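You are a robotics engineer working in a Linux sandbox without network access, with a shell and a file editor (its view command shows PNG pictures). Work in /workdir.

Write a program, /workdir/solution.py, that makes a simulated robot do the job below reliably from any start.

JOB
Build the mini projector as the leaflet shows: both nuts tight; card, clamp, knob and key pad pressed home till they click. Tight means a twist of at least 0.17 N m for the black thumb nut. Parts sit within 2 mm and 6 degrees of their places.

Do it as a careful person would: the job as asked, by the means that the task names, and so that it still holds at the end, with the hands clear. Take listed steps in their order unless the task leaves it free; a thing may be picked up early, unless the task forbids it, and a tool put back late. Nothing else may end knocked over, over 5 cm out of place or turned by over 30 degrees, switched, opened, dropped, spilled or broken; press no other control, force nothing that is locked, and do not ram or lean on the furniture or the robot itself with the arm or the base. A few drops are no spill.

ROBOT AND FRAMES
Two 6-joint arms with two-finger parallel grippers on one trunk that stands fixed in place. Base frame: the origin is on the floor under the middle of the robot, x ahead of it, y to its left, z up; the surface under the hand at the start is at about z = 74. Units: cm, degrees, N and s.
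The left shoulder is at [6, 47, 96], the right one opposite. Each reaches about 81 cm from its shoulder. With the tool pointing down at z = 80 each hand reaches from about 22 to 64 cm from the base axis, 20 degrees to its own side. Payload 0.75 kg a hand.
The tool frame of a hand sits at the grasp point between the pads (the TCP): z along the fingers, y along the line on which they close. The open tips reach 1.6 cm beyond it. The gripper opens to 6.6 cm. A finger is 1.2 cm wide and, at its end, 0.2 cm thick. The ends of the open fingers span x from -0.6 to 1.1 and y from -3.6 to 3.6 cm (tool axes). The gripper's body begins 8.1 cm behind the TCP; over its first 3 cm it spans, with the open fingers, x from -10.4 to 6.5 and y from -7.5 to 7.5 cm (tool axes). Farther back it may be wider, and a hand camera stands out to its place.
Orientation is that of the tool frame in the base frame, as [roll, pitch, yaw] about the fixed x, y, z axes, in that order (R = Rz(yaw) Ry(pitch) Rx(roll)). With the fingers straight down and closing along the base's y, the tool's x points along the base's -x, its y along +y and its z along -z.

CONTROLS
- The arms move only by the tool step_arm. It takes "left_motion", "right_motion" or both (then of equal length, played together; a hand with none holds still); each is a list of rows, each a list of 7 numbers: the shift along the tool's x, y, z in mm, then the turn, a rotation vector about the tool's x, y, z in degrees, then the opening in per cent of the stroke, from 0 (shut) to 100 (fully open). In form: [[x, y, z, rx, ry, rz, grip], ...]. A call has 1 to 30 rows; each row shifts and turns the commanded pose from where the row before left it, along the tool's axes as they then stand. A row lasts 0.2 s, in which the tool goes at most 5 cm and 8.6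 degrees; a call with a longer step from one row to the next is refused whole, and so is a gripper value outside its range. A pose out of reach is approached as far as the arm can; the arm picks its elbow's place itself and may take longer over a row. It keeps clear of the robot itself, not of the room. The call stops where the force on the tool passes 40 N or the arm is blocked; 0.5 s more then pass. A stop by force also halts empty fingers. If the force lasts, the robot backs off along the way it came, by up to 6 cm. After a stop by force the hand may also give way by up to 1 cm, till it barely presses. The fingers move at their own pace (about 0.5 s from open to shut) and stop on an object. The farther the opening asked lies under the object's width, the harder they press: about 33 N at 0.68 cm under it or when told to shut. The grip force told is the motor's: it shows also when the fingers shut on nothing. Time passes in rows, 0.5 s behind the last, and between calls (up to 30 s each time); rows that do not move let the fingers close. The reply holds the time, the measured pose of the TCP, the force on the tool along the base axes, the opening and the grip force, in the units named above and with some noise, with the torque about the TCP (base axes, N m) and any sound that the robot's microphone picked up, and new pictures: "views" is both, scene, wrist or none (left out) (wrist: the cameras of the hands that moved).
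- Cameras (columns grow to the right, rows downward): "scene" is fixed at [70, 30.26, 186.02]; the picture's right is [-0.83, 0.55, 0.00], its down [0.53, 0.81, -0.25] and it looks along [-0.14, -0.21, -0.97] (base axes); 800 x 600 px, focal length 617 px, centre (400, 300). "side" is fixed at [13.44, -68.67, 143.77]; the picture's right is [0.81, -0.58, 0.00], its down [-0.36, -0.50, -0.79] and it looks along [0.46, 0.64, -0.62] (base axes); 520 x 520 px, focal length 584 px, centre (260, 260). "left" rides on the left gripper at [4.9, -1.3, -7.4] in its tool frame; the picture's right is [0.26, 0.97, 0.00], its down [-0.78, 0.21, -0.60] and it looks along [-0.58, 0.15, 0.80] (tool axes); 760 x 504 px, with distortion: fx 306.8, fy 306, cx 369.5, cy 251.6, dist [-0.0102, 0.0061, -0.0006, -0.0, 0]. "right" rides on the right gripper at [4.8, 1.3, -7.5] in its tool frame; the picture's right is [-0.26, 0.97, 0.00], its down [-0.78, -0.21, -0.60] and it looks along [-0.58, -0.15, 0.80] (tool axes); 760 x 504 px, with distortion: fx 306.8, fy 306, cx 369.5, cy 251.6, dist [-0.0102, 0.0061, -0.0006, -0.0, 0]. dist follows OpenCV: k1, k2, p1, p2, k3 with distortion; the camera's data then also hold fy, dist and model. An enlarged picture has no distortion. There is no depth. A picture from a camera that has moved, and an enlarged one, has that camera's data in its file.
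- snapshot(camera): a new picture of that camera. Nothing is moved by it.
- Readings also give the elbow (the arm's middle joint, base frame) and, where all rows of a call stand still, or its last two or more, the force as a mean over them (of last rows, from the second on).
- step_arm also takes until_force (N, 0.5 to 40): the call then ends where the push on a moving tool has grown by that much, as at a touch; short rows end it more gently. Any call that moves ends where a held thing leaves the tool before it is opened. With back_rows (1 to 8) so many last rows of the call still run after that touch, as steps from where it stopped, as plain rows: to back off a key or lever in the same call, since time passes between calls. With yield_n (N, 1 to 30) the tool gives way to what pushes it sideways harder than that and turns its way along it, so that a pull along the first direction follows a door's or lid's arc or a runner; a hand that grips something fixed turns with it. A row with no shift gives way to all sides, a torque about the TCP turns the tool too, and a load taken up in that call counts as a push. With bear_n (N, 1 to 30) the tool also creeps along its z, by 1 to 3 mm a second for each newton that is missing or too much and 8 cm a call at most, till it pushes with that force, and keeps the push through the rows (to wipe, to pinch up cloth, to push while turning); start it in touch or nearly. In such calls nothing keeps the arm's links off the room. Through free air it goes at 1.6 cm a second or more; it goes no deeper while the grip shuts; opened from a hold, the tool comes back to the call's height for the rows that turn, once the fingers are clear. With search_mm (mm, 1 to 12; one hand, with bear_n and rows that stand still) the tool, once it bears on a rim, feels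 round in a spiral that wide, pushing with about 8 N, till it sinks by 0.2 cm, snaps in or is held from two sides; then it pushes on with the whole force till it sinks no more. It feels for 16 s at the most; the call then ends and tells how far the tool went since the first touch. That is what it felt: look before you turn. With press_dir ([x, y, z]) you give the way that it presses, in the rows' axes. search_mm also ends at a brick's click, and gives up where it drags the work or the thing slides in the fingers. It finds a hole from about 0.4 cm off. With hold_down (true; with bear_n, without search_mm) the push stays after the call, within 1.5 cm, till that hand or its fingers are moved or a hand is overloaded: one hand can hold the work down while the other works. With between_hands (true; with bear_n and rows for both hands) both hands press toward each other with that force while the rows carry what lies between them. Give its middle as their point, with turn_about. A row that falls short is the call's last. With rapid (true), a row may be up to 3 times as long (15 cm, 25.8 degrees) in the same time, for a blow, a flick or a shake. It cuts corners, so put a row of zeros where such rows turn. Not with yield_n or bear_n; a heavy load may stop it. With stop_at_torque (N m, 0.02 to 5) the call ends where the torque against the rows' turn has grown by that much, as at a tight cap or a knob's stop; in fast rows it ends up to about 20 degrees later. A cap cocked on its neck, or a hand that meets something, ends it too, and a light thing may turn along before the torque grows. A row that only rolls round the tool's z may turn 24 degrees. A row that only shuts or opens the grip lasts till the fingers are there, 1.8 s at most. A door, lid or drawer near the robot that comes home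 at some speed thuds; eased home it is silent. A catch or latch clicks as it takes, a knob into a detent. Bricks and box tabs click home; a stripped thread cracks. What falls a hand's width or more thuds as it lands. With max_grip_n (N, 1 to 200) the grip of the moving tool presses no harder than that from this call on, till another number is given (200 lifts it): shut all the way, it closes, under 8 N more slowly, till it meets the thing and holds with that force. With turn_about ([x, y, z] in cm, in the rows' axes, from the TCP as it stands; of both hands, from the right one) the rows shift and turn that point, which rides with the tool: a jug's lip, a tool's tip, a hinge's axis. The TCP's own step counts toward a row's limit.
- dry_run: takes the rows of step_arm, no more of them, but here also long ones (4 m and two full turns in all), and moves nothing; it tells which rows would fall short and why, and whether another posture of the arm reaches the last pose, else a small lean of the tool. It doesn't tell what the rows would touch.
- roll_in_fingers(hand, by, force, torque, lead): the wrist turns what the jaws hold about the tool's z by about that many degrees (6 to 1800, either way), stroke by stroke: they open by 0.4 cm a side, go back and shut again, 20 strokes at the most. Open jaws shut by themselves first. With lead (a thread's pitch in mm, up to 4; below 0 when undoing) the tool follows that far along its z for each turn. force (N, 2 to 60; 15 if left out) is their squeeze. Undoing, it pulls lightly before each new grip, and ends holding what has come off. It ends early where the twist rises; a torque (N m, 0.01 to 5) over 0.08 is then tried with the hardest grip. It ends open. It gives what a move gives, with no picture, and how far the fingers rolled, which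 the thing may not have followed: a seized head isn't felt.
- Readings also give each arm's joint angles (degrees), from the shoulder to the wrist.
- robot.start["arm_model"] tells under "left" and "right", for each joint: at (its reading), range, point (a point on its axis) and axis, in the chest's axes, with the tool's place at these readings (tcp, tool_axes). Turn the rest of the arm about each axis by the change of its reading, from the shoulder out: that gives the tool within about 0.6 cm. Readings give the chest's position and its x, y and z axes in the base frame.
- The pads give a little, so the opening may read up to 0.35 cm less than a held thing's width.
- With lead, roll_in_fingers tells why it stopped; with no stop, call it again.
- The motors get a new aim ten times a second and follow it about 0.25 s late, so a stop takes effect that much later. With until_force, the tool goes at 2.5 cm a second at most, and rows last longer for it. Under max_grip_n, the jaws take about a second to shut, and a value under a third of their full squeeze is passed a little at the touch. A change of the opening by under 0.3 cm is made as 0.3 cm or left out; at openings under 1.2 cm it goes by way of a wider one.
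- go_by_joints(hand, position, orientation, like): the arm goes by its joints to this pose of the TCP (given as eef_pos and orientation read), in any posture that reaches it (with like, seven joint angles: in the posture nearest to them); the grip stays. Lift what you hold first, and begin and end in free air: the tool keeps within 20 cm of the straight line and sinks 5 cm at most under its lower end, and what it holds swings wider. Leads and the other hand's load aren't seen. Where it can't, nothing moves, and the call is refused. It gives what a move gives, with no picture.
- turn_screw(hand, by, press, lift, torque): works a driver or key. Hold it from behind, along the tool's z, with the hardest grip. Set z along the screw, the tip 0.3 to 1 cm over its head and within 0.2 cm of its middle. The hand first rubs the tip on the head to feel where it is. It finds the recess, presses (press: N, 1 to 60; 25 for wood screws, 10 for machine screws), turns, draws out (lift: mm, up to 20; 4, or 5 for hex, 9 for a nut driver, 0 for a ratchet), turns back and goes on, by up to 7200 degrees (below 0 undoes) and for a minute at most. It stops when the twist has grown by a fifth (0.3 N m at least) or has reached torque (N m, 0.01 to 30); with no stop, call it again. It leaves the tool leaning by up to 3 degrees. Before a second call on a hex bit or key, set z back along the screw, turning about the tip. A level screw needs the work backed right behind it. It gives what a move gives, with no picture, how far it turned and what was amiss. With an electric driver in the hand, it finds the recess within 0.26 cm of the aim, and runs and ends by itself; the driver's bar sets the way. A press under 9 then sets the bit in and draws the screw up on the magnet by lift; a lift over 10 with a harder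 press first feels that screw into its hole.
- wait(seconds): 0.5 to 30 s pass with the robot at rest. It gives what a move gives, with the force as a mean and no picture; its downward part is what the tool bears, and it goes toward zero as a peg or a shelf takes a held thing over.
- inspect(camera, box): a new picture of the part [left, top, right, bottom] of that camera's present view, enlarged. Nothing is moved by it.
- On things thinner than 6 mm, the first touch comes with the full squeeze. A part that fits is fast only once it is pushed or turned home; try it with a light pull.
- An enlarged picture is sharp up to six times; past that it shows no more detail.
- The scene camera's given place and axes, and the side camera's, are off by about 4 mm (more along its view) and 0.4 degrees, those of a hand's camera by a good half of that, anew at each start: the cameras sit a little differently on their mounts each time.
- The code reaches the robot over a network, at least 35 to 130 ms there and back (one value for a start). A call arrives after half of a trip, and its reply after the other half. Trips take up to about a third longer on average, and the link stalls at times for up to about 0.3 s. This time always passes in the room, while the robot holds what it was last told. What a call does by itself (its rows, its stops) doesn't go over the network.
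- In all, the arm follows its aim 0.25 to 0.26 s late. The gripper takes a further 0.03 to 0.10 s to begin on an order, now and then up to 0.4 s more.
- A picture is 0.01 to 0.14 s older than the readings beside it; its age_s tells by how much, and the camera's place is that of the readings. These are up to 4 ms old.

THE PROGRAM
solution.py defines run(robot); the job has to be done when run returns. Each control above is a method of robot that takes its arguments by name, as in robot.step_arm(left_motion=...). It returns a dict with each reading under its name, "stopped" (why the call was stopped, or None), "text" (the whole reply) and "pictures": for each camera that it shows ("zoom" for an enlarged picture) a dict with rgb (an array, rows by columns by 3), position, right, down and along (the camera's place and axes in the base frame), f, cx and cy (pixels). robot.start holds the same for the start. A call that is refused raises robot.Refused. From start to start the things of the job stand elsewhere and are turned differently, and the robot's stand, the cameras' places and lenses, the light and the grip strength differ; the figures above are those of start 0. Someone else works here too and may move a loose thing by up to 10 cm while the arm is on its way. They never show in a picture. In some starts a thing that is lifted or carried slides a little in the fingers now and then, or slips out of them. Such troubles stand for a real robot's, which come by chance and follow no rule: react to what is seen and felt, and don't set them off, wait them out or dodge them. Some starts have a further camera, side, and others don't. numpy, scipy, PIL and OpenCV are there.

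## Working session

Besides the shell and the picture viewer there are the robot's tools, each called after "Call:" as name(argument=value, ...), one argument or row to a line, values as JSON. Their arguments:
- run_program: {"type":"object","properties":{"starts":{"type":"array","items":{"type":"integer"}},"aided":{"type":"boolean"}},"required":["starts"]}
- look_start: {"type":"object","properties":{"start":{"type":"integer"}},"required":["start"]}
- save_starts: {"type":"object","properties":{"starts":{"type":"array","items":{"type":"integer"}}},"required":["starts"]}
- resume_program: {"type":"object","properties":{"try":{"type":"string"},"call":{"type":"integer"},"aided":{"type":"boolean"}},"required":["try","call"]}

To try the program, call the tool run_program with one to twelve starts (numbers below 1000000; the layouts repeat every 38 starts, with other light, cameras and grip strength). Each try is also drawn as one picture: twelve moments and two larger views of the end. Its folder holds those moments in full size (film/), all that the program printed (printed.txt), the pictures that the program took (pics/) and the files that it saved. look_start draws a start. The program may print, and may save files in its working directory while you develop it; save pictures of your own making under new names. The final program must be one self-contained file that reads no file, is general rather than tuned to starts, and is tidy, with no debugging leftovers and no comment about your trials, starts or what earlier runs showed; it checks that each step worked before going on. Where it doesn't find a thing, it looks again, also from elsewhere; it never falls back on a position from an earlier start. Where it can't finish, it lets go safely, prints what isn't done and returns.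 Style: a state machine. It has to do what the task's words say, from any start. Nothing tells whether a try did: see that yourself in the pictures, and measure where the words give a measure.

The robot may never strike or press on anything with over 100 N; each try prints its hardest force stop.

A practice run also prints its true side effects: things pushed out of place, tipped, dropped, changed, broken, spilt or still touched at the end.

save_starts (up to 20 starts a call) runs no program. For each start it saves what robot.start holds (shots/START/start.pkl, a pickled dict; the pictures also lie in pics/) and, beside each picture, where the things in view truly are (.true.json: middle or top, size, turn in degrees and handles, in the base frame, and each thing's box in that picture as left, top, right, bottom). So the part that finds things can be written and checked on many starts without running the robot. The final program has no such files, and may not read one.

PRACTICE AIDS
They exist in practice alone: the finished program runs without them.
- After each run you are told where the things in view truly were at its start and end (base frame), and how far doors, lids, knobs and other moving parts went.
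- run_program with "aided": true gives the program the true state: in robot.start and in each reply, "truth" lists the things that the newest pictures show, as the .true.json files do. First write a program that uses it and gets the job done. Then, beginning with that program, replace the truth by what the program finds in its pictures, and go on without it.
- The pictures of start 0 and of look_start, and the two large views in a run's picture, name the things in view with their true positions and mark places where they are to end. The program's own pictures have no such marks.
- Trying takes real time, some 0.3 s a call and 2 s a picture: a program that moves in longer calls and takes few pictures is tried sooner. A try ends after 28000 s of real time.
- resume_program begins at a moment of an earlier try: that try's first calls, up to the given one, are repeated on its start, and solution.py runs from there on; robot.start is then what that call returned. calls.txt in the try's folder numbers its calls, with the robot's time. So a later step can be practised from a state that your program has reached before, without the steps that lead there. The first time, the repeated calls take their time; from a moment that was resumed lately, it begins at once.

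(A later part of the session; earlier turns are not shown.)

```bash
cd /workdir; cat src/70_plan.py
```

```text
# ---------------------------------------------------------------- choosing grips, hands and places

TRAVEL_HEIGHT = TABLE + 9.0
LEANS = (0, 12, 25, 37, 45, 52, 65, 78)
PINCH = np.array([TIP_MIDDLE, 0.0, TIP - 0.15])
HAND_CORNERS = np.array([(x, s * y, z) for s in (1, -1) for x, y, z in (
    (-0.143, 0, TIP), (0.855, 0, TIP), (-2.8, 3.3, -5), (2.9, 3.3, -4.6), (-2.2, 7.6, -7.6), (3, 7.6, -7.6), (7, 3.5, -6.6), (-10.4, 4, -8.1))])
GRIP = np.dtype([("pose", float, (4, 4)), ("axis", float, 3), ("width", float), ("span", float), ("cost", float)])
REGRASP = 2.0

Leg = collections.namedtuple("Leg", "hand grip spare goal final")


@functools.lru_cache(maxsize=None)
def grips_of(name, askew=False):
    """Tool poses in a kind's own frame. Askew grips meet its faces at an angle and only serve to fetch it."""
    kind, grips = KINDS[name], []
    closing, half = (turn(2, 90), np.eye(4), turn(0, 90)), (kind.shape.high - kind.shape.low) / 2
    point = PINCH * (0, 1, 1) if name == "nut" else PINCH
    spins = ROUND[:6] if kind.twins is ROUND else kind.twins[:2] if name == "lens" else [np.eye(4)]
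    slants = list(itertools.product((0, 2), (-45, -30, -15, 15, 30, 45))) if askew else [(0, 0)]
    for (axis, middle, width, cost), spin, (about, slant) in itertools.product(kind.pinches, spins, slants):
        face = np.abs(closing[axis][:3, 2 - about]) @ half
        span = width / math.cos(slant * DEG) + 1.2 * abs(math.tan(slant * DEG))
        if span < FULL_OPENING - 0.6 and width / 2 * abs(math.tan(slant * DEG)) < face:
            base = spin @ shift(*middle) @ closing[axis]
            grips += [(base @ turn(about, slant) @ turn(1, quarter + lean) @ flip @ shift(*-point), base[:3, 1], width, span,
                       cost + abs(slant) / 15) for quarter, lean, flip in itertools.product(range(0, 360, 90), LEANS, HALF_TURN)]
    return np.array(grips, GRIP).view(np.recarray)


def lift_for(shape, poses):
    """How far a thing has to be lifted to pass over all others."""
    return np.maximum(5.0, TRAVEL_HEIGHT - (poses[..., 2, :3] @ shape.vertices.T).min(-1) - poses[..., 2, 3])


def grip_costs(shape, poses, grips):
    """What it costs each hand to hold a thing at these poses with each grip, and to lift it from there."""
    upward = np.einsum("nk,gkj->ngj", poses[:, 2, :3], grips.pose[:, :3, 1:3])
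    n, g = np.nonzero((np.abs(upward[..., 0]) < 0.55) & (upward[..., 1] < -0.55))
    low = poses[n] @ grips.pose[g]
    x, z = (low[:, k, :3] @ HAND_CORNERS.T + low[:, k, 3:] for k in (0, 2))
    floor = np.where(x < PLATFORM.high[0] + 0.4, PLATFORM.high[2] + 0.4, TABLE + np.where(HAND_CORNERS[:, 1] == 0, 0.1, 0.6))
    clear = (z - (HAND_CORNERS[:, 1] == 0) * np.abs(low[:, 2, 1:2]) * (grips.span[g, None] / 2 + 0.6) > floor).all(1)
    n, g, low = n[clear], g[clear], low[clear]
    high = low.copy()
    high[:, 2, 3] += lift_for(shape, poses)[n]
    costs = np.full((2, len(poses), len(grips)), np.inf, np.float32)
    for h, hand in enumerate(HANDS):
        costs[h, n, g] = np.maximum(strain(hand, low), strain(hand, high)) + grips.cost[g] + 3 * np.abs(low[:, 2, 1])
    return costs


def seat_costs(step, poses, grips):
    """Grip costs at a seat: a nut is held straight, and what is pressed home nearly so."""
    upright = -poses[:, 2, :3] @ grips.pose[:, :3, 2].T
    penalty = {"screw": np.where(upright > 0.995, 0, np.inf), "click": 6 * (1 - upright)}.get(step.finish, 2 * (1 - upright))
    return grip_costs(KINDS[step.name].shape, poses, grips) + penalty.astype(np.float32)


def squared(local, grip, share=1.0):
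    """A thing's pose in the tool frame once the fingers have centred it and turned it by this share toward their faces."""
    middle, axis = apply(local @ grip.pose, PINCH), local[:3, :3] @ grip.axis
    swing = np.cross(axis, (0, np.sign(axis[1]), 0))
    swing = unit(swing) * math.asin(min(1.0, np.linalg.norm(swing))) * share
    return shift(*middle * (1, 0, 1)) @ from_twist(np.r_[0, 0, 0, swing]) @ shift(*-middle) @ local


class Planner:
    """Finds how to bring a thing to its goal, setting it down to take it anew where one grip will not do."""

    def __init__(self, world):
        self.world, self.shunned = world, []

    def stations(self, thing, rests, without=(), pitch=4.0, yaws=12):
        """Free poses on the table, and the room round each."""
        spots = np.array([shift(x, y) for x in np.arange(24, 60, pitch) for y in np.arange(-36, 46, pitch)])
        spots = spots[self.world.room(spots[:, :2, 3], thing, *without) > (6 if thing.kind.large else 3)]
        turns = np.array([turn(2, 360 * k / yaws) @ rest for rest in rests for k in range(yaws)])
        poses = (spots[:, None] @ turns).reshape(-1, 4, 4)
        counts = (9, 6, 1) if thing.kind.large else (2, 2, 2)
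        grid = np.array(list(itertools.product(*map(np.linspace, thing.shape.low, thing.shape.high, counts))))
        room = self.world.room(np.einsum("nij,kj->nki", poses[:, :2, :3], grid) + poses[:, None, :2, 3], thing, *without).min(1)
        return poses[room > 1.3], room[room > 1.3]

    def tightness(self, thing, pose, grip, spare):
        """The least gap between the hand and anything else on its way straight down to this grip."""
        shape, tool = jaws(round(grip.span + 0.1, 2), spare), pose @ grip.pose
        near = [(s, T) for s, T in self.world.obstacles(thing) if np.linalg.norm(apply(T, s.centre) - tool[:3, 3]) < s.radius + 22]
        least = 0.6
        if grip.span > grip.width and thing.kind.large:
            least = clearance(thing.shape, raised(tool @ squared(inv(grip.pose), grip), 0.5), near, least)
        for height in (0, 0.8, 1.6, 3, 5, 8):
            if least < 0 or clearance(shape, raised(tool, height), [(thing.shape, pose)], 0.1) < -0.02:
                return -1.0
            least = min(clearance(shape, raised(tool, height), near, least), clearance(PALM, raised(tool, height), near, least + 0.4) - 0.4)
        return least

    def check(self, thing, pose, grip, taking):
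        """The cost of the tight room for a grip at a pose, and how much wider than the thing the fingers may open."""
        options = []
        for spare, cost in ((min(1.6, FULL_OPENING - grip.span), 0), (0.7, 0.5)) if taking else ((0.4, 0),):
            least = self.tightness(thing, pose, grip, round(spare, 1))
            options.append((np.inf if least < 0.02 else cost + 2 * max(0, 1 - least / (0.5 if taking else 0.25)), spare))
            if options[-1][0] < 0.5:
                break
        return min(options)

    def search(self, thing, grips, goals, goal_costs, stations=np.zeros((0, 4, 4)), tolls=()):
        """The cheapest chain of at most three carries; grips are tested for room only once they are chosen."""
        nodes, ends, checked = np.concatenate([thing.pose[None], goals, stations]), 1 + len(goals), {}
        costs = np.concatenate([grip_costs(thing.shape, nodes[:1], grips), goal_costs, grip_costs(thing.shape, stations, grips)], 1)
        for shunned, hand, pose in self.shunned:
            costs[HANDS.index(hand)] += (shunned is thing) * (np.abs(grips.pose - pose)[:, :3, :3].max((1, 2)) < 0.25)
        usable = np.isfinite(costs).any((0, 1))
        costs, grips, tolls = costs[..., usable], grips[usable], np.r_[np.full(ends, np.inf), tolls].astype(np.float32)
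        centres, roles = nodes[:, :3, :3] @ thing.shape.centre + nodes[:, :3, 3], np.digitize(np.arange(len(nodes)), (1, ends))

        def test(n, g):
            result = self.check(thing, nodes[n], grips[g], not 0 < n < ends)
            twins = np.flatnonzero((np.abs(centres - centres[n]).max(1) < 0.01) & (roles == roles[n]))
            apart = np.abs(nodes[twins, None] @ grips.pose - nodes[n] @ grips.pose[g]).max((2, 3))
            for k, j in zip(*np.nonzero((apart < 0.01) & (grips.span == grips.span[g]))):
                if (twins[k], j) not in checked:
                    checked[twins[k], j] = result
                    costs[:, twins[k], j] += result[0]

        for _ in range(120 if len(grips) else 0):
            value = np.r_[np.inf, np.zeros(len(goals)), np.full(len(stations), np.inf)].astype(np.float32)
            onward, route, node = [costs + value[:, None]], [], 0
            for _ in range(2 if len(stations) else 0):
                value = np.minimum(value, (costs + onward[-1].min(1)[:, None]).min((0, 2)) + tolls)
                onward.append(costs + value[:, None])
            while onward and not 0 < node < ends:
                table = onward.pop()
                rest = table.min(1)
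                while True:
                    totals = costs[:, node] + rest
                    h, g = np.unravel_index(totals.argmin(), totals.shape)
                    if node or (0, g) in checked or np.isinf(totals[h, g]):
                        break
                    test(0, g)
                route.append((h, g, node, table[h, :, g].argmin(), totals[h, g]))
                node = route[-1][3]
            if np.isinf(route[0][4]):
                break
            fresh = {(n, g) for _, g, a, b, _ in route for n in (a, b)} - set(checked)
            if not fresh:
                return route[0][4], [Leg(HANDS[h], grips[g], checked[a, g][1], nodes[b], b < ends) for h, g, a, b, _ in route]
            for n, g in fresh:
                test(n, g)
        return np.inf, []

    def fetch(self, thing, goals, worth, final):
        """One carry with an askew grip to the best of these poses on the table."""
        grips = grips_of(thing.name, True)
        start = grip_costs(thing.shape, thing.pose[None], grips).min((0, 1))
        grips = grips[np.argsort(start)[:min(150, np.isfinite(start).sum())]]
        cost, legs = self.search(thing, grips, goals, grip_costs(thing.shape, goals, grips) + worth[:, None].astype(np.float32))
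        return cost + REGRASP, [leg._replace(final=final) for leg in legs]

    def set_down(self, thing, rests, pitch):
        stations, room = self.stations(thing, rests, pitch=pitch)
        wobbly = np.where(stations[:, 2, 2] > 0.9, 0.5 * (thing.shape.high[:2].min() < 0.7), 0.2)
        return stations, REGRASP + wobbly + np.maximum(0, 1 - room / 4)

    def lying(self, thing):
        """The rest in which a thing lies now."""
        return min(thing.kind.rests, key=lambda rest: min(np.linalg.norm(rest[2, :3] - (thing.pose @ T)[2, :3]) for T in thing.kind.twins))

    def to_seat(self, thing, step, host):
        """The cost and legs of a plan for a step, trying the more roundabout ways only if need be."""
        grips, rests, lying = grips_of(thing.name), thing.kind.rests, self.lying(thing)
        goals = host.pose @ step.seat @ np.array(thing.kind.twins)
        goal_costs = seat_costs(step, goals, grips)
        plans = [self.search(thing, grips, goals, goal_costs)]
        if plans[0][0] > 1.5 * REGRASP:
            plans.append(self.search(thing, grips, goals, goal_costs, *self.set_down(thing, rests[:1] + [lying] * (lying is not rests[0]), 4.0)))
        if min(cost for cost, _ in plans) > 5 * REGRASP:
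            stations, tolls = self.set_down(thing, [lying], 4.0)
            costs = grip_costs(thing.shape, stations, grips)
            onward = np.minimum((costs + goal_costs.min(1)[:, None]).min((0, 2)), costs.min((0, 2)) + 3 * REGRASP)
            plans.append(self.fetch(thing, stations, tolls + onward, False))
        if min(cost for cost, _ in plans) > 1e3:
            plans.append(self.search(thing, grips, goals, goal_costs, *self.set_down(thing, rests, 6.0)))
        return min(plans, key=lambda plan: plan[0])

    def to_table(self, thing, goals, worth):
        """A plan that ends at the best of these poses on the table."""
        grips = grips_of(thing.name)
        plan = self.search(thing, grips, goals, grip_costs(thing.shape, goals, grips) + worth[:, None].astype(np.float32))
        if plan[0] > worth.min(initial=0) + 3 * REGRASP:
            plan = min(plan, self.fetch(thing, goals, worth, True), key=lambda plan: plan[0])
        return plan

    def aside(self, thing):
        """A plan that takes a part off the place kept for the chassis, to where it is easily taken again."""
        stations, tolls = self.set_down(thing, [self.lying(thing)], 4.0)
        costs = grip_costs(thing.shape, stations, grips_of(thing.name))
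        return self.to_table(thing, stations, tolls + costs.min((0, 2)) + np.linalg.norm(stations[:, :2, 3] - thing.centre[:2], axis=1) / 50)

    def bench_costs(self, poses):
        """How awkward the leaflet's steps would be with the chassis at each of these poses."""
        seats, total = {"chassis": np.eye(4)}, np.maximum(0, 34 - poses[:, 0, 3]) / 6
        for step in LEAFLET_STEPS:
            seats[step.name] = seats[step.host] @ step.seat
            thing, grips = self.world.named(step.name), grips_of(step.name)
            fetch = np.array([np.linalg.norm(thing.centre[:2] - SHOULDER[hand][:2]) for hand in HANDS]) * thing.known
            fetch = (np.maximum(fetch - 55, 0) / 8) ** 2
            grips = grips[(grips.cost < 0.2) & (grips.pose[:, 2, 2] < -0.7)][:28]
            at_seat = seat_costs(step, poses @ seats[step.name], grips).min(2)
            total = total + np.minimum((at_seat + np.minimum(fetch - fetch.min(), REGRASP * (4 if thing.kind.large else 1))[:, None]).min(0), 30)
        return total

    def in_the_way(self, poses):
        """The loose small parts, and for each chassis pose whether they lie on its place."""
        loose = [t for t in self.world.things if t.known and t.kind.pinches and not t.kind.large and not t.parent]
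        hits = np.zeros((len(loose), len(poses)), bool)
        for k, thing in enumerate(loose):
            points = apply(thing.pose, thing.shape.vertices)
            points = points[ConvexHull(points[:, :2]).vertices]
            local = np.einsum("nki,nij->nkj", points - poses[:, None, :3, 3], poses[:, :3, :2])
            hits[k] = (np.abs(local) < KINDS["chassis"].shape.high[:2] + 1.3).all(2).any(1)
        return loose, hits

    def shut_in(self, thing, bench):
        """Whether a loose part could hardly be taken with the finished projector standing at the bench."""
        grips = grips_of(thing.name)
        costs = grip_costs(thing.shape, thing.pose[None], grips).min((0, 1))
        easy = [g for g in np.argsort(costs)[:12] if costs[g] < costs.min() + 1.5]
        projector = [(KINDS["cover"].shape, bench @ shift(z=1.2))]
        return bool(easy) and all(min(clearance(shape, thing.pose @ grips.pose[g], projector) for shape in (
            PALM, jaws(round(grips.span[g] + 0.1, 2), 0.7))) < 0.6 for g in easy)

    def bench(self, chassis):
        """Where the empty chassis should stand for the hands to reach all its seats."""
        poses, room = self.stations(chassis, chassis.kind.rests, self.in_the_way(chassis.pose[None])[0], 2.0, 24)
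        grips = grips_of("chassis")
        grips = grips[grips.pose[:, 2, 2] < -0.7]
        start = np.minimum(grip_costs(chassis.shape, chassis.pose[None], grips), 9)
        worth = REGRASP * self.in_the_way(poses)[1].sum(0) + 2 * np.maximum(0, 1 - room / 3)
        worth += (grip_costs(chassis.shape, poses, grips) + start).min((0, 2))
        rough = worth + np.linalg.norm(poses[:, :2, 3] - (36, 6), axis=1) / 2
        best = np.argsort(rough)[:600]
        worth = worth[best] + self.bench_costs(poses[best])
        now = self.bench_costs(chassis.pose[None])[0]
        note("bench", now, worth.min(initial=np.inf))
        return poses[best[worth.argmin()]] if worth.min(initial=np.inf) + REGRASP < now else chassis.pose
```

```bash
cd /workdir; cat src/80_job.py; cat dev/notes.py dev/hooks.py build.sh
```

```text
# ---------------------------------------------------------------- the job, as a state machine

IN_HAND = np.diag(np.square([0.12, 0.04, 0.12, 1.2 * DEG, 2.5 * DEG, 1.2 * DEG]))
SET_FREE = spread(0.12, 0.12, 2, 2)
NARROW, WIDE = ((0.05, 0.5), (0.5, 6)), ((0.15, 1.5), (0.9, 12))
MOST_TROUBLES = 40


class Job:
    """Each state is a method that returns the next one."""

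    def __init__(self, robot):
        self.robot, self.world = robot, World(robot)
        self.planner, self.arms = Planner(self.world), self.world.arms
        self.chassis, self.bench = self.world.named("chassis"), None
        self.steps, self.troubles, self.cleared = list(LEAFLET_STEPS), 0, []
        self.arm = self.thing = self.leg = self.step = self.host = None

    def run(self):
        state = self.survey
        while state:
            note("state", self, state.__name__)
            try:
                state = state()
            except (Trouble, self.robot.Refused) as trouble:
                print("%s: %s" % (state.__name__, trouble))
                self.troubles += 1
                state = self.recover if self.troubles < MOST_TROUBLES else None
        for step in self.steps:
            print("not done:", step.name)

    # -- moving about

    def carried(self, arm):
        return [thing for thing in self.world.things if thing.known and thing.parent is arm.tool]

    def travel(self, arm, pose):
        """Goes by the joints between two high poses, drawing the hand in and up as far as it takes to pass everything."""
        start, end = inverse(arm.hand, arm.pose), inverse(arm.hand, pose)
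        if np.isnan([start, end]).any():
            raise Trouble("a pose is out of reach")
        load = self.carried(arm)
        parts = [(shape, inv(arm.pose) @ T) for shape, T in arm.hand_items()] + [(thing.shape, thing.local) for thing in load]
        obstacles, tucked = self.world.obstacles(*load), np.array([0, -5, 92, 0, 93, 0])

        def pose_at(t, tuck):
            q = start + t * (end - start)
            return forward(arm.hand, q + tuck * math.sin(math.pi * t) ** 0.7 * (tucked - q) * (0, 1, 1, 1, 1, 0))

        best = (-np.inf, 0)
        for tuck in (0, 0.15, 0.35, 0.65, 1):
            poses = [pose_at(t, tuck) for t in np.linspace(0, 1, 21)]
            distance, angle = np.sum([gap(*pair) for pair in zip(poses, poses[1:])], axis=0)
            tests = np.linspace(0, 1, 3 + int(distance / 2 + angle / 20))[1:-1]
            room = min(clearance(shape, pose_at(t, tuck) @ T, obstacles, 0.8) for t in tests for shape, T in parts)
            best = max(best, (room, -tuck, max(distance / 3.5, angle / 7)))
            if room >= 0.8 or distance < 3:
                break
        count = 1 + int(1.3 * best[2])
        eased = np.linspace(0, 1, count + 1)[1:]
        arm.glide([pose_at(min(1.0, 0.35 * t + 0.65 * t * t * (3 - 2 * t)), -best[1]) for t in eased] + [pose])

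    def rise(self, arm):
        """Lifts the hand, and what it holds, straight up to where it can travel."""
        lowest = min([apply(arm.pose, HAND_CORNERS)[:, 2].min()] + [apply(t.pose, t.shape.vertices)[:, 2].min() for t in self.carried(arm)])
        if lowest < TRAVEL_HEIGHT - 0.5:
            arm.glide(line(arm.pose, raised(arm.pose, TRAVEL_HEIGHT - lowest)))

    def park(self, arm):
        if not arm.parked:
            pose = tool_down(14, -72 * MIRROR[arm.hand], 106, -70 * MIRROR[arm.hand])
            if arm.aim is None:
                arm.jump(pose)
            else:
                self.rise(arm)
                self.travel(arm, pose)
            arm.parked = True

    def take_over(self, hand):
        """Makes this hand the working one; the other gets out of its way."""
        for arm in self.arms.values():
            if arm.hand != hand:
                self.park(arm)
        self.arm = self.arms[hand]
        self.rise(self.arm)

    def viewpoint(self, arm, point, distance, swing=0.0):
        """A pose from which the hand's camera sees a place, turned by swing from facing away from the shoulder; or None."""
        bearing = math.atan2(*(point - SHOULDER[arm.hand])[1::-1]) / DEG
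        for lean in (0, 15, 30):
            pose = turn(2, bearing) @ turn(1, -lean) @ turn(2, swing) @ turn(1, 180)
            sight = pose[:3, :3] @ unit([-0.3, 0, 1])
            pose[:3, 3] = point - distance * sight - pose[:3, :3] @ arm.mount[:3, 3]
            if strain(arm.hand, pose) < 2.5 and clearance(PALM, pose, self.world.obstacles(), 2.5) > 2:
                return pose
        return None

    def look(self, eye, thing, slacks=WIDE, radius=0.0):
        """Measures a thing, after the thing it sits in. Returns the picture if it showed the thing."""
        view = self.world.view(eye, thing.centre, max(radius, thing.shape.radius + 2))
        if isinstance(thing.parent, Thing):
            self.world.measure(view, thing.parent, slacks)
        return view if self.world.measure(view, thing, slacks) else None

    # -- finding things

    def calibrate(self):
        """A hand looks at a large thing from several sides, which shows the errors of its joints and camera."""
        arm = self.arm
        large = [t for t in self.world.things if t.known and t.name in ("chassis", "cover", "rack")]
        arm.grip, arm.calibrated = FULL_OPENING, True
        target = min(large, key=lambda t: np.linalg.norm(t.centre - SHOULDER[arm.hand]) - 15 * (t is self.chassis), default=None)
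        for swing, distance in ((-70, 27), (0, 29), (70, 24)) if target else ():
            pose = self.viewpoint(arm, target.centre, distance, swing)
            if pose is not None:
                self.travel(arm, pose)
                view = self.world.view(arm.hand)
                self.world.measure_fingers(view, arm)
                for thing in sorted(large, key=lambda t: t is not target):
                    if view.inside(view.project(thing.centre), 40) and np.linalg.norm(thing.centre - target.centre) < 30:
                        self.world.measure(view, thing, WIDE, 0.35)
        return self.choose

    def survey(self):
        """Both arms stand aside and the scene camera looks the table over."""
        for arm in self.arms.values():
            self.park(arm)
        self.world.discover("scene")
        if self.needed():
            self.world.discover("scene", tumbled=True)
        return self.sweep if self.needed() else self.choose

    def needed(self):
        return [thing for thing in self.world.missing() if thing.kind.pinches]

    def sweep(self):
        """The hands look for what the scene camera could not see."""
        for x, y in ((24, 14), (24, -14), (25, 42), (25, -38), (45, 25), (45, -25), (62, 18), (62, -18), (60, 50), (58, -42)):
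            self.take_over("left" if y > 0 else "right")
            if not self.arm.calibrated:
                self.calibrate()
            pose = self.viewpoint(self.arm, np.array([x + 4, y, TABLE]), 32, math.copysign(min(70, 4 * (55 - abs(y))), y) * (x < 30))
            if pose is not None:
                self.arm.grip = FULL_OPENING
                self.travel(self.arm, pose)
                self.world.discover(self.arm.hand, tumbled=self.troubles > 0)
            if not self.needed():
                return self.choose
        raise Trouble("cannot find the " + ", ".join(thing.name for thing in self.needed()))

    # -- deciding

    def choose(self):
        """Picks the next errand: clearing the bench, setting the chassis there, or the leaflet's next step."""
        if not self.steps:
            return self.finish
        if self.needed():
            return self.survey
        self.step = self.host = None
        if self.bench is None:
            self.bench = self.planner.bench(self.chassis)
        legs = self.prepare() if len(self.steps) == len(LEAFLET_STEPS) else None
        if not legs:
            self.step = self.steps[0]
            self.host = self.world.named(self.step.host)
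            (_, legs), self.thing = min(((self.planner.to_seat(thing, self.step, self.host), thing) for thing in self.world.things
                                         if thing.name == self.step.name and not thing.seated), key=lambda plan: plan[0][0])
        if not legs:
            raise Trouble("no way to take the " + self.thing.name)
        self.leg = legs[0]
        note("plan", self, legs)
        self.take_over(self.leg.hand)
        return self.approach if self.arm.calibrated else self.calibrate

    def prepare(self):
        """The legs of the next carry that sets up the work place, if there is one."""
        loose, hits = self.planner.in_the_way(self.bench[None])
        moving = gap(self.chassis.pose, self.bench)[0] > 3 or gap(self.chassis.pose, self.bench)[1] > 12
        self.world.reserved = [(Shape([box(13, 10, (0, 7), GREY, True)], 5), self.bench)]
        try:
            for self.thing, hit in zip(loose, hits[:, 0]):
                if self.cleared.count(self.thing) < 2 and (hit and moving or self.planner.shut_in(self.thing, self.bench)):
                    legs = self.planner.aside(self.thing)[1]
                    if legs:
                        return legs
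        finally:
            self.world.reserved = []
        self.thing = self.chassis
        if moving and not hits.any() and self.cleared.count(self.chassis) < 2:
            return self.planner.to_table(self.chassis, self.bench[None], np.zeros(1))[1]
        return None

    # -- taking

    def approach(self):
        """Goes to where the camera sees the part from close by, and checks that the plan still holds."""
        arm, thing, grip = self.arm, self.thing, self.leg.grip
        arm.grip = min(FULL_OPENING, grip.span + 0.1 + self.leg.spare)
        pose = thing.pose @ grip.pose @ shift(z=-7.5)
        pose = raised(pose, max(0.0, TRAVEL_HEIGHT - apply(pose, HAND_CORNERS)[:, 2].min()))
        if strain(arm.hand, pose) > 20 or clearance(PALM, pose, self.world.obstacles()) < 0.8:
            pose = raised(thing.pose @ grip.pose, lift_for(thing.shape, thing.pose))
        self.travel(arm, pose)
        before = thing.pose
        view = self.look(arm.hand, thing)
        if not view:
            self.world.forget(thing.parent if isinstance(thing.parent, Thing) and thing.parent.kind.sites else thing)
            self.world.discover(arm.hand)
            raise Trouble("the %s is not where it was" % thing.name)
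        distance, angle = gap(before, thing.pose)
        flipped = not thing.parent and thing.kind.twins[-1][0, 0] > -0.5 and thing.kind.twins is not ROUND and self.world.turned_round(view, thing)
        return self.choose if flipped or distance > 2 or angle > 10 else self.grasp

    def grasp(self):
        arm, thing, grip = self.arm, self.thing, self.leg.grip
        pose = thing.pose @ grip.pose
        clear = apply(thing.pose, thing.shape.vertices)[:, 2].max() - apply(pose, PINCH)[2] + 0.8
        above = raised(pose, min(lift_for(thing.shape, thing.pose), arm.pose[2, 3] - pose[2, 3]))
        arm.glide(line(arm.pose, above) * (gap(arm.pose, above)[0] > 1.5) + line(above, raised(pose, clear)))
        if np.linalg.norm(arm.miss(raised(pose, clear))[:2]) > 0.15:
            arm.move(raised(pose, clear), 0.15)
        if arm.move(pose, 0.12, step=0.8) > 0.45:
            raise Trouble("the fingers do not get down to the " + thing.name)
        arm.set_grip(grip.width - 0.9)
        note("grip", self)
        if not max(grip.width - 0.45, 0.15) < arm.opening < grip.span + 0.25:
            raise Trouble("the fingers did not close on the " + thing.name)
        turned = np.clip((grip.span - arm.opening - 0.1) / (grip.span - grip.width), 0, 1) if grip.span > grip.width else 1.0
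        thing.attach(arm.tool, arm.pose @ squared(inv(arm.pose) @ thing.pose, grip, turned), IN_HAND * (9 if grip.span > grip.width else 1))
        return self.lift

    def lift(self):
        arm, thing = self.arm, self.thing
        overhang = PLATFORM.high[0] + 1 - apply(thing.pose, thing.shape.vertices)[:, 0].min()
        first = shift(max(0.0, overhang), 0, 1.5) @ arm.pose
        arm.glide(line(arm.pose, first, 0.8))
        self.rise(arm)
        if self.leg.grip.span > self.leg.grip.width or thing.kind.large:
            self.check_hold(self.world.view(arm.hand, thing.centre, thing.shape.radius + 2))
        return self.carry

    def check_hold(self, view):
        if self.arm.opening < max(self.leg.grip.width - 0.55, 0.12):
            raise Trouble("the %s has left the fingers" % self.thing.name)
        if not self.world.measure(view, self.thing, NARROW + ((0.7, 20),), 0.2):
            raise Trouble("the %s does not show in the fingers" % self.thing.name)

    # -- placing

    def goal(self):
        """The tool pose that would put the held part in its place."""
        goal = self.leg.goal
        if self.seating:
            goal = min((self.host.pose @ self.step.seat @ twin for twin in self.thing.kind.twins), key=lambda T: gap(T, goal)[1])
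        return goal @ inv(self.thing.local)

    @property
    def seating(self):
        return self.step is not None and self.leg.final

    def sight(self, host_in_view=True):
        """One picture for both the held part and the place it goes to."""
        arm, thing = self.arm, self.thing
        view = self.world.view(arm.hand, thing.centre, 12 if thing.kind.large else 6.5)
        self.check_hold(view)
        if self.seating and host_in_view:
            for host in [self.chassis] + [self.host] * (self.host is not self.chassis):
                seen = self.world.measure(view, host, NARROW if host is self.chassis else NARROW[:1])
            if not seen:
                raise Trouble("the %s is not where it was" % self.host.name)

    def carry(self):
        arm, thing = self.arm, self.thing
        pose = raised(self.goal(), lift_for(thing.shape, self.leg.goal))
        beside = [shift(*side * pose[:2, 1]) @ pose for side in (13, -13)] if self.seating and thing.kind.large else [pose]
        self.travel(arm, min(beside, key=lambda T: strain(arm.hand, T) + gap(T, arm.pose)[0] / 30))
        self.sight()
        if len(beside) > 1:
            arm.move(raised(self.goal(), lift_for(thing.shape, self.leg.goal)), 0.2)
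        return self.insert if self.seating else self.set_down

    def descend(self, goal, pace, touch):
        """Lowers the held part toward a tool pose until it bears with this force; returns the height that is left."""
        arm, foot = self.arm, apply(self.thing.local, (0, 0, 0))
        aimed = height = -arm.miss(goal, foot)[2]
        calm = arm.force[2]
        while aimed > -0.6:
            aimed -= pace if aimed > 0.15 else 0.15
            arm.glide([raised(goal, aimed)] * 2, learn=0)
            height = -arm.miss(goal, foot)[2]
            note("descend", self, aimed, height, arm.miss(goal, foot), calm)
            if arm.force[2] - calm > touch or height - aimed > 0.4:
                break
            if abs(height - aimed) < 0.15 and arm.force[2] - calm < 2:
                arm.drift(0.5)
        return height

    def set_down(self):
        goal = self.goal()
        self.arm.move(raised(goal, 0.6), 0.3)
        self.descend(goal, 0.3, 3)
        return self.release

    def insert(self):
        """Lines the part up just over its seat and lowers it; where it stands on a rim, lifts it and tries again."""
        arm, depth = self.arm, self.step.depth
        arm.heard = ""
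        for attempt in range(6):
            foot = apply(self.thing.local, (0, 0, 0))
            arm.move(raised(self.goal(), depth + 0.45), 0.15, foot)
            self.sight(not self.thing.kind.large)
            goal = self.goal()
            goal = shift(*(0.09 * np.array([math.cos(2.1 * attempt), math.sin(2.1 * attempt)]) * (attempt > 1))) @ goal
            arm.move(raised(goal, depth + 0.3), 0.06, foot)
            height = self.descend(goal, 0.25, 5)
            if self.step.finish == "screw":
                return self.screw
            if height < depth - 0.25:
                return self.press if self.step.finish or height > 0.1 else self.release
        raise Trouble("the %s does not enter its seat" % self.thing.name)

    def press(self):
        """Pushes the part home through the grip, harder and harder until it clicks or is down."""
        arm, goal = self.arm, self.goal()
        goal = shift(*-arm.miss(goal)[:2]) @ goal
        for force in (8, 14, 20, 26, 31) if self.step.finish else (6, 12):
            arm.glide([goal] * 3, push=-force * UP)
            note("press", self, force, arm.miss(goal))
            if "click" in arm.heard or arm.force[2] > 32 or (not self.step.finish and arm.miss(goal)[2] > -0.08):
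                break
        arm.glide([arm.pose] * 2, push=0 * UP)
        return self.release

    def screw(self):
        arm = self.arm
        for _ in range(4):
            reply = arm.take(self.robot.roll_in_fingers(hand=arm.hand, by=1800, force=20, torque=0.25, lead=1.0))
            if "tight" in reply["text"] or "twist" in reply["text"]:
                break
        arm.aim = forward(arm.hand, arm.joints.read + arm.SAG * gravity_torques(arm.hand, arm.joints.read))
        return self.release

    def release(self):
        arm, thing = self.arm, self.thing
        if self.seating:
            thing.attach(self.host, self.goal() @ thing.local if self.step.finish == "screw" else thing.pose, SET_FREE)
            self.chassis.loosen(spread(0.05, 0.003, 0.02, 0.3))
        else:
            self.world.lay(thing, thing.pose)
            thing.fade(0.0, spread(0.4, 0.02, 0.1, 3))
            self.cleared.append(thing)
        arm.set_grip(self.leg.grip.span + (0.5 if self.seating else 1.0))
        arm.glide(line(arm.pose, raised(arm.pose, max(5.0, TRAVEL_HEIGHT - apply(arm.pose, HAND_CORNERS)[:, 2].min())), 1.5))
        return self.verify if self.seating else self.choose

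    def verify(self):
        """Looks whether the part sits in its place."""
        thing = self.thing
        if not self.look(self.arm.hand, thing, NARROW + ((0.7, 20),), 6.5):
            self.world.forget(thing)
            raise Trouble("the %s does not show in its seat" % thing.name)
        seat = min((self.host.pose @ self.step.seat @ twin for twin in thing.kind.twins), key=lambda T: gap(T, thing.pose)[1])
        error = offset(thing.shape, seat, thing.pose)
        note("verify", self, error)
        if np.linalg.norm(error[:3]) > 0.25 or np.linalg.norm(error[3:5]) > 5 * DEG:
            raise Trouble("the %s does not sit right" % thing.name)
        thing.attach(self.host, seat, spread(0.025, 0.01, 0.2, 0.3))
        thing.seated = True
        self.steps.pop(0)
        return self.choose

    def recover(self):
        """Lets go of what cannot be placed and gets the hand clear."""
        arm = self.arm
        if arm:
            self.planner.shunned += [(self.thing, arm.hand, self.leg.grip.pose)] if self.leg else []
            for thing in self.carried(arm):
                self.world.forget(thing)
                thing.attach(None, thing.pose, TUMBLED)
            arm.set_grip(arm.opening + 0.8)
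            self.rise(arm)
        return self.choose

    def finish(self):
        for arm in self.arms.values():
            self.park(arm)
        print("the projector is built")


def run(robot):
    Job(robot).run()


import pickle, io, os, time as _t, traceback
_N = [0]; _J = [None]; _SERVO = []; _T0 = _t.process_time(); _LOG = []; _VIEWS = []; _CALLS = [0]; _TRUTH = [[]]
_TN = dict(chassis='chassis', lamp='lamp', funnel='funnel', fan='fan', board='board', speaker='speaker', lens='projector lens', cover='cover', card='card', clamp='clamp', nut='nut', mirror='mirror', knob='knob', keypad='key')
_TN.update({'white plate': 'grooved', 'orange plate': 'orange', 'blue plate': 'blue'})
import builtins as _b
_OUT = open('log.txt', 'w')
def print(*a, flush=False): _b.print(*a, file=_OUT, flush=True)
def _f(v, n=2): return '[' + ' '.join('%.*f' % (n, x) for x in np.ravel(v)) + ']'
def _opt(name, default=None): return globals().get('DEV_' + name, default)
class _Proxy:
    def __init__(s, robot, start=None): s._r = robot; s.start = start or robot.start; s.Refused = robot.Refused
    def __getattr__(s, name):
        f = getattr(s._r, name)
        def call(**k):
            r = f(**k); _CALLS[0] += 1
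            if 'truth' in r and r.get('pictures'): _TRUTH[0] = r['truth']
            if name not in ('inspect', 'snapshot'):
                _LOG.append((_CALLS[0], name, k, {a: b for a, b in r.items() if a not in ('pictures', 'truth')}))
                extra = [l for l in r['text'].split('\n') if not l.startswith(('left_', 'right_', 'clock', 'chest', 'left joints', 'right joints', 'stops so far'))]
                if extra and name != 'go_by_joints': print('   TEXT c%d' % _CALLS[0], ' | '.join(extra)[:500])
            return r
        return call
def _true(t):
    c = [np.array(x['centre']) for x in _TRUTH[0] if _TN.get(t.name, '#') in x['name']]
    return min(c, key=lambda p: np.linalg.norm(p - t.centre)) if c else None
def _ref(s):
    for n, k in KINDS.items():
        if k.shape is s: return n
    for n in ('PALM', 'PLATFORM', 'UPPER_LINK', 'FORE_LINK'):
        if globals()[n] is s: return n
    return ('jaws', round(2 * np.abs(s.solids[0].points[:, 1]).min(), 2))
def _shot(tag, view, shape, pose):
    _N[0] += 1
    im = (255 * (view.rgb / 255.) ** 0.7).astype(np.uint8); w = _J[0].world
    others = [(s, T) for s, T in w.occluders(view) if s is not shape or gap(T, pose)[0] > 1.5]
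    for u in Outline(view, shape, pose, others, 900).uv: cv2.circle(im, (int(round(u[0])), int(round(u[1]))), 1, (255, 0, 0) if 'card' not in tag else (0, 255, 255), -1)
    cv2.putText(im, '%d %s' % (_N[0], tag), (5, 22), 0, 0.8, (255, 255, 0), 2)
    cv2.imwrite('o%03d.jpg' % _N[0], im[..., ::-1]); return _N[0]
class _P(pickle.Pickler):
    def persistent_id(s, o):
        if isinstance(o, _Proxy): return ('robot',)
        if isinstance(o, type) and globals().get(o.__name__) is o: return ('g', o.__name__)
        if isinstance(o, Kind): return ('k', [n for n, k in KINDS.items() if k is o][0])
        if isinstance(o, Shape) and _ref(o) in KINDS: return ('s', _ref(o))
        if isinstance(o, Step): return ('t', [i for i, x in enumerate(LEAFLET_STEPS) if x is o][0])
def _load(path, proxy):
    class U(pickle.Unpickler):
        def persistent_load(s, p): return {'robot': lambda: proxy, 'g': lambda: globals()[p[1]], 'k': lambda: KINDS[p[1]], 's': lambda: KINDS[p[1]].shape, 't': lambda: LEAFLET_STEPS[p[1]]}[p[0]]()
    return U(open(path, 'rb')).load()
def _flush():
    pickle.dump(_LOG, open('log.pkl', 'wb')); pickle.dump(_VIEWS, open('views.pkl', 'wb'))
def note(kind, *a):
    if kind != 'servo' and _SERVO: print('   servo', ' '.join(_SERVO)); _SERVO.clear()
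    if kind == 'state':
        job = _J[0] = a[0]
        print('%s t=%.0f cpu=%.0f c%d' % (a[1].upper(), max(x.reply['clock'] for x in job.arms.values()), _t.process_time() - _T0, _CALLS[0]), flush=True)
        if a[1] == 'choose' and _opt('SAVE'):
            st = job.robot.start; st = dict(st, pictures={k: dict(v, rgb=np.broadcast_to(np.uint8(0), v['rgb'].shape)) for k, v in st['pictures'].items()})
            for v in st['pictures'].values(): v['shape'] = v.pop('rgb').shape
            for x in job.arms.values(): x.reply = {k: v for k, v in x.reply.items() if k != 'pictures'}
            _P(open('s%d.pkl' % _CALLS[0], 'wb')).dump((job, st, _CALLS[0]))
        if job.troubles > _opt('TROUBLES', 99) or (job.steps and job.steps[0].name == _opt('UNTIL')): raise SystemExit
    elif kind == 'measure':
        t, v, F = a; d = offset(t.shape, t.pose, F.pose); w = _J[0].world; tr = _true(t)
        n = _shot('%s %.2f' % (t.name, F.merit), v, t.shape, F.pose)
        print('   see #%d %s %.2f d=%s %s' % (n, t.name, F.merit, _f(d[:3] * 10, 1), _f(d[3:] / DEG, 1)), '' if tr is None else 'err ' + _f(10 * (apply(F.pose, t.shape.centre) - tr), 0))
        if _opt('VIEWS'):
            same = [x for x in _VIEWS if x['id'] == id(v) and x['call'] == _CALLS[0]]
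            _VIEWS.append(dict(n=n, id=id(v), call=_CALLS[0], jpg=same[0]['jpg'] if same else cv2.imencode('.jpg', v.rgb, [1, 96, cv2.IMWRITE_JPEG_SAMPLING_FACTOR, 0x111111])[1], f=v.f, centre=v.centre, camera=v.pose, name=t.name, pose=t.pose,
                           parent=type(t.parent).__name__, doubt=w.doubt(v.camera, t, t.shape), fit=F.pose, merit=F.merit, truth=_TRUTH[0], others=[(_ref(s), T) for s, T in w.occluders(v, t)], riders=[(x.name, inv(t.pose) @ x.pose) for x in w.riders(t)]))
    elif kind == 'fingers': print('   fingers %.2f' % a[2].merit, _f(to_twist(inv(a[0].pose) @ a[2].pose)[:3]))
    elif kind == 'enter': print('   enter %s %.2f' % (a[0], a[3]), _f(a[2].pose[:2, 3], 1), round(heading(a[2].pose)))
    elif kind == 'bench': print('   bench %.1f -> %.1f' % a)
    elif kind == 'servo': _SERVO.append(_f(a[1] * 10, 1))
    elif kind == 'plan':
        print('   plan', a[0].thing.name, ' + '.join('%s w%.1f%s lean%.0f->(%.0f,%.0f)%.0f' % (l.hand, l.grip.width, '~' if l.grip.span > l.grip.width else '', math.acos(min(1, -(a[0].thing.pose @ l.grip.pose)[2, 2])) / DEG, *l.goal[:2, 3], math.acos(min(1, -(l.goal @ l.grip.pose)[2, 2])) / DEG) for l in a[1]))
    elif kind == 'grip': print('   grip %.2f of %.2f f=%s' % (a[0].arm.opening, a[0].leg.grip.width, a[0].arm.reply[a[0].arm.hand + '_gripper_force']))
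    elif kind == 'descend': print('   down aim %.2f h %.2f xy%s F%s calm %.1f' % (a[1], a[2], _f(a[3][:2] * 10, 1), _f(a[0].arm.force, 0), a[4]))
    elif kind == 'press': print('   press %d miss%s F%s %s' % (a[1], _f(a[2] * 10, 1), _f(a[0].arm.force, 0), 'CLICK' if 'click' in a[0].arm.heard else ''))
    elif kind == 'verify': print('   VERIFY %s %s %s' % (a[0].thing.name, _f(a[1][:3] * 10, 1), _f(a[1][3:] / DEG, 1)))
    elif kind != 'guess': print('   ' + kind, *[_f(x) if isinstance(x, np.ndarray) else '%.2f' % x if isinstance(x, float) else x for x in a])
def run(robot):
    proxy = _Proxy(robot)
    try:
        if _opt('RESUME'):
            job, proxy.start, _CALLS[0] = _load('/workdir/runs/' + _opt('RESUME'), proxy)
            for v in proxy.start['pictures'].values(): v['rgb'] = np.zeros(v['shape'], np.uint8)
            job.survey = lambda: (job.__dict__.pop('survey'), job.choose)[1]; job.survey.__name__ = 'resumed'
        else: job = Job(proxy)
        if _opt('ONLY'): job.steps = [s for s in job.steps if s.name in _opt('ONLY')]
        if _opt('HOOK'): _opt('HOOK')(job)
        job.run()
    except SystemExit: print('dev stop')
    except Exception: print(traceback.format_exc()[-900:])
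    finally: _flush()
def lenient(job):
    real = Job.verify
    def verify(self):
        try: return real(self)
        except Trouble as t:
            print('LENIENT', t); th = self.thing; th.known = True
            seat = min((self.host.pose @ self.step.seat @ twin for twin in th.kind.twins), key=lambda T: gap(T, th.pose)[1])
            th.attach(self.host, seat, spread(0.025, 0.01, 0.2, 0.3)); th.seated = True; self.steps.pop(0)
            return self.choose
    Job.verify = verify
#!/bin/bash
# build.sh            -> final solution (note(...) lines stripped)
# build.sh dev [code] -> with dev notes (and an extra line of code): DEV_TROUBLES, DEV_SAVE, DEV_VIEWS, DEV_RESUME, DEV_ONLY, DEV_UNTIL, DEV_HOOK
cd /workdir
if [ "$1" = dev ]; then cat src/[1-9]*.py dev/notes.py dev/hooks.py > solution.py; echo "$2" >> solution.py
else cat src/[1-9]*.py | grep -v '^\s*note(' > solution.py; fi
python -c "import ast;ast.parse(open('solution.py').read())" && wc -l solution.py
```

```bash
cd /workdir; ls runs | tail -30; ls runs/003_start1 runs/003_start1/pics 2>/dev/null | head -30; ls data data/v; ls data/zoom_start* | head -30; du -sh data runs shots; df -h /workdir | tail -1
```

```text
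004_start1
007_start1
007_start22
007_start23
008_start0
008_start12
008_start21
008_start22
008_start3
008_start9
009_start0
009_start3
010_start0
011_start3
012_start3
013_start3
014_start1
014_start21
014_start26
014_start3
014_start31
014_start7
015_start3
016_start0
016_start12
016_start3
016_start7
017_start3
018_start5
019_start5
runs/003_start1:
calls.txt
film.png
printed.txt
solution.py
data:
cal.pkl
cal_start1
cal_start22
cal_start23
chassis_ba.pkl
close_start3
grip_start0
noise.pkl
rest0.pkl
rest1.pkl
rest10.pkl
rest11.pkl
rest12.pkl
rest13.pkl
rest14.pkl
rest15.pkl
rest16.pkl
rest17.pkl
rest18.pkl
rest19.pkl
rest2.pkl
rest20.pkl
rest21.pkl
rest22.pkl
rest23.pkl
rest24.pkl
rest25.pkl
rest26.pkl
rest27.pkl
rest28.pkl
rest29.pkl
rest3.pkl
rest30.pkl
rest31.pkl
rest32.pkl
rest33.pkl
rest34.pkl
rest35.pkl
rest36.pkl
rest37.pkl
rest4.pkl
rest5.pkl
rest6.pkl
rest7.pkl
rest8.pkl
rest9.pkl
survey_start1
survey_start21
survey_start26
survey_start3
survey_start31
survey_start7
v
zoom_start0
zoom_start12
zoom_start21
zoom_start22
zoom_start3
zoom_start9

data/v:
016_0.pkl
016_0_log.pkl
016_12.pkl
016_12_log.pkl
016_3.pkl
016_3_log.pkl
016_7.pkl
016_7_log.pkl
data/zoom_start0:
pics
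zooms.json

data/zoom_start12:
pics
zooms.json

data/zoom_start21:
pics
zooms.json

data/zoom_start22:
pics
zooms.json

data/zoom_start3:
pics
zooms.json

data/zoom_start9:
pics
zooms.json
432M	data
812M	runs
259M	shots
/dev/vda        252G  3.3G   78G   5% /
```

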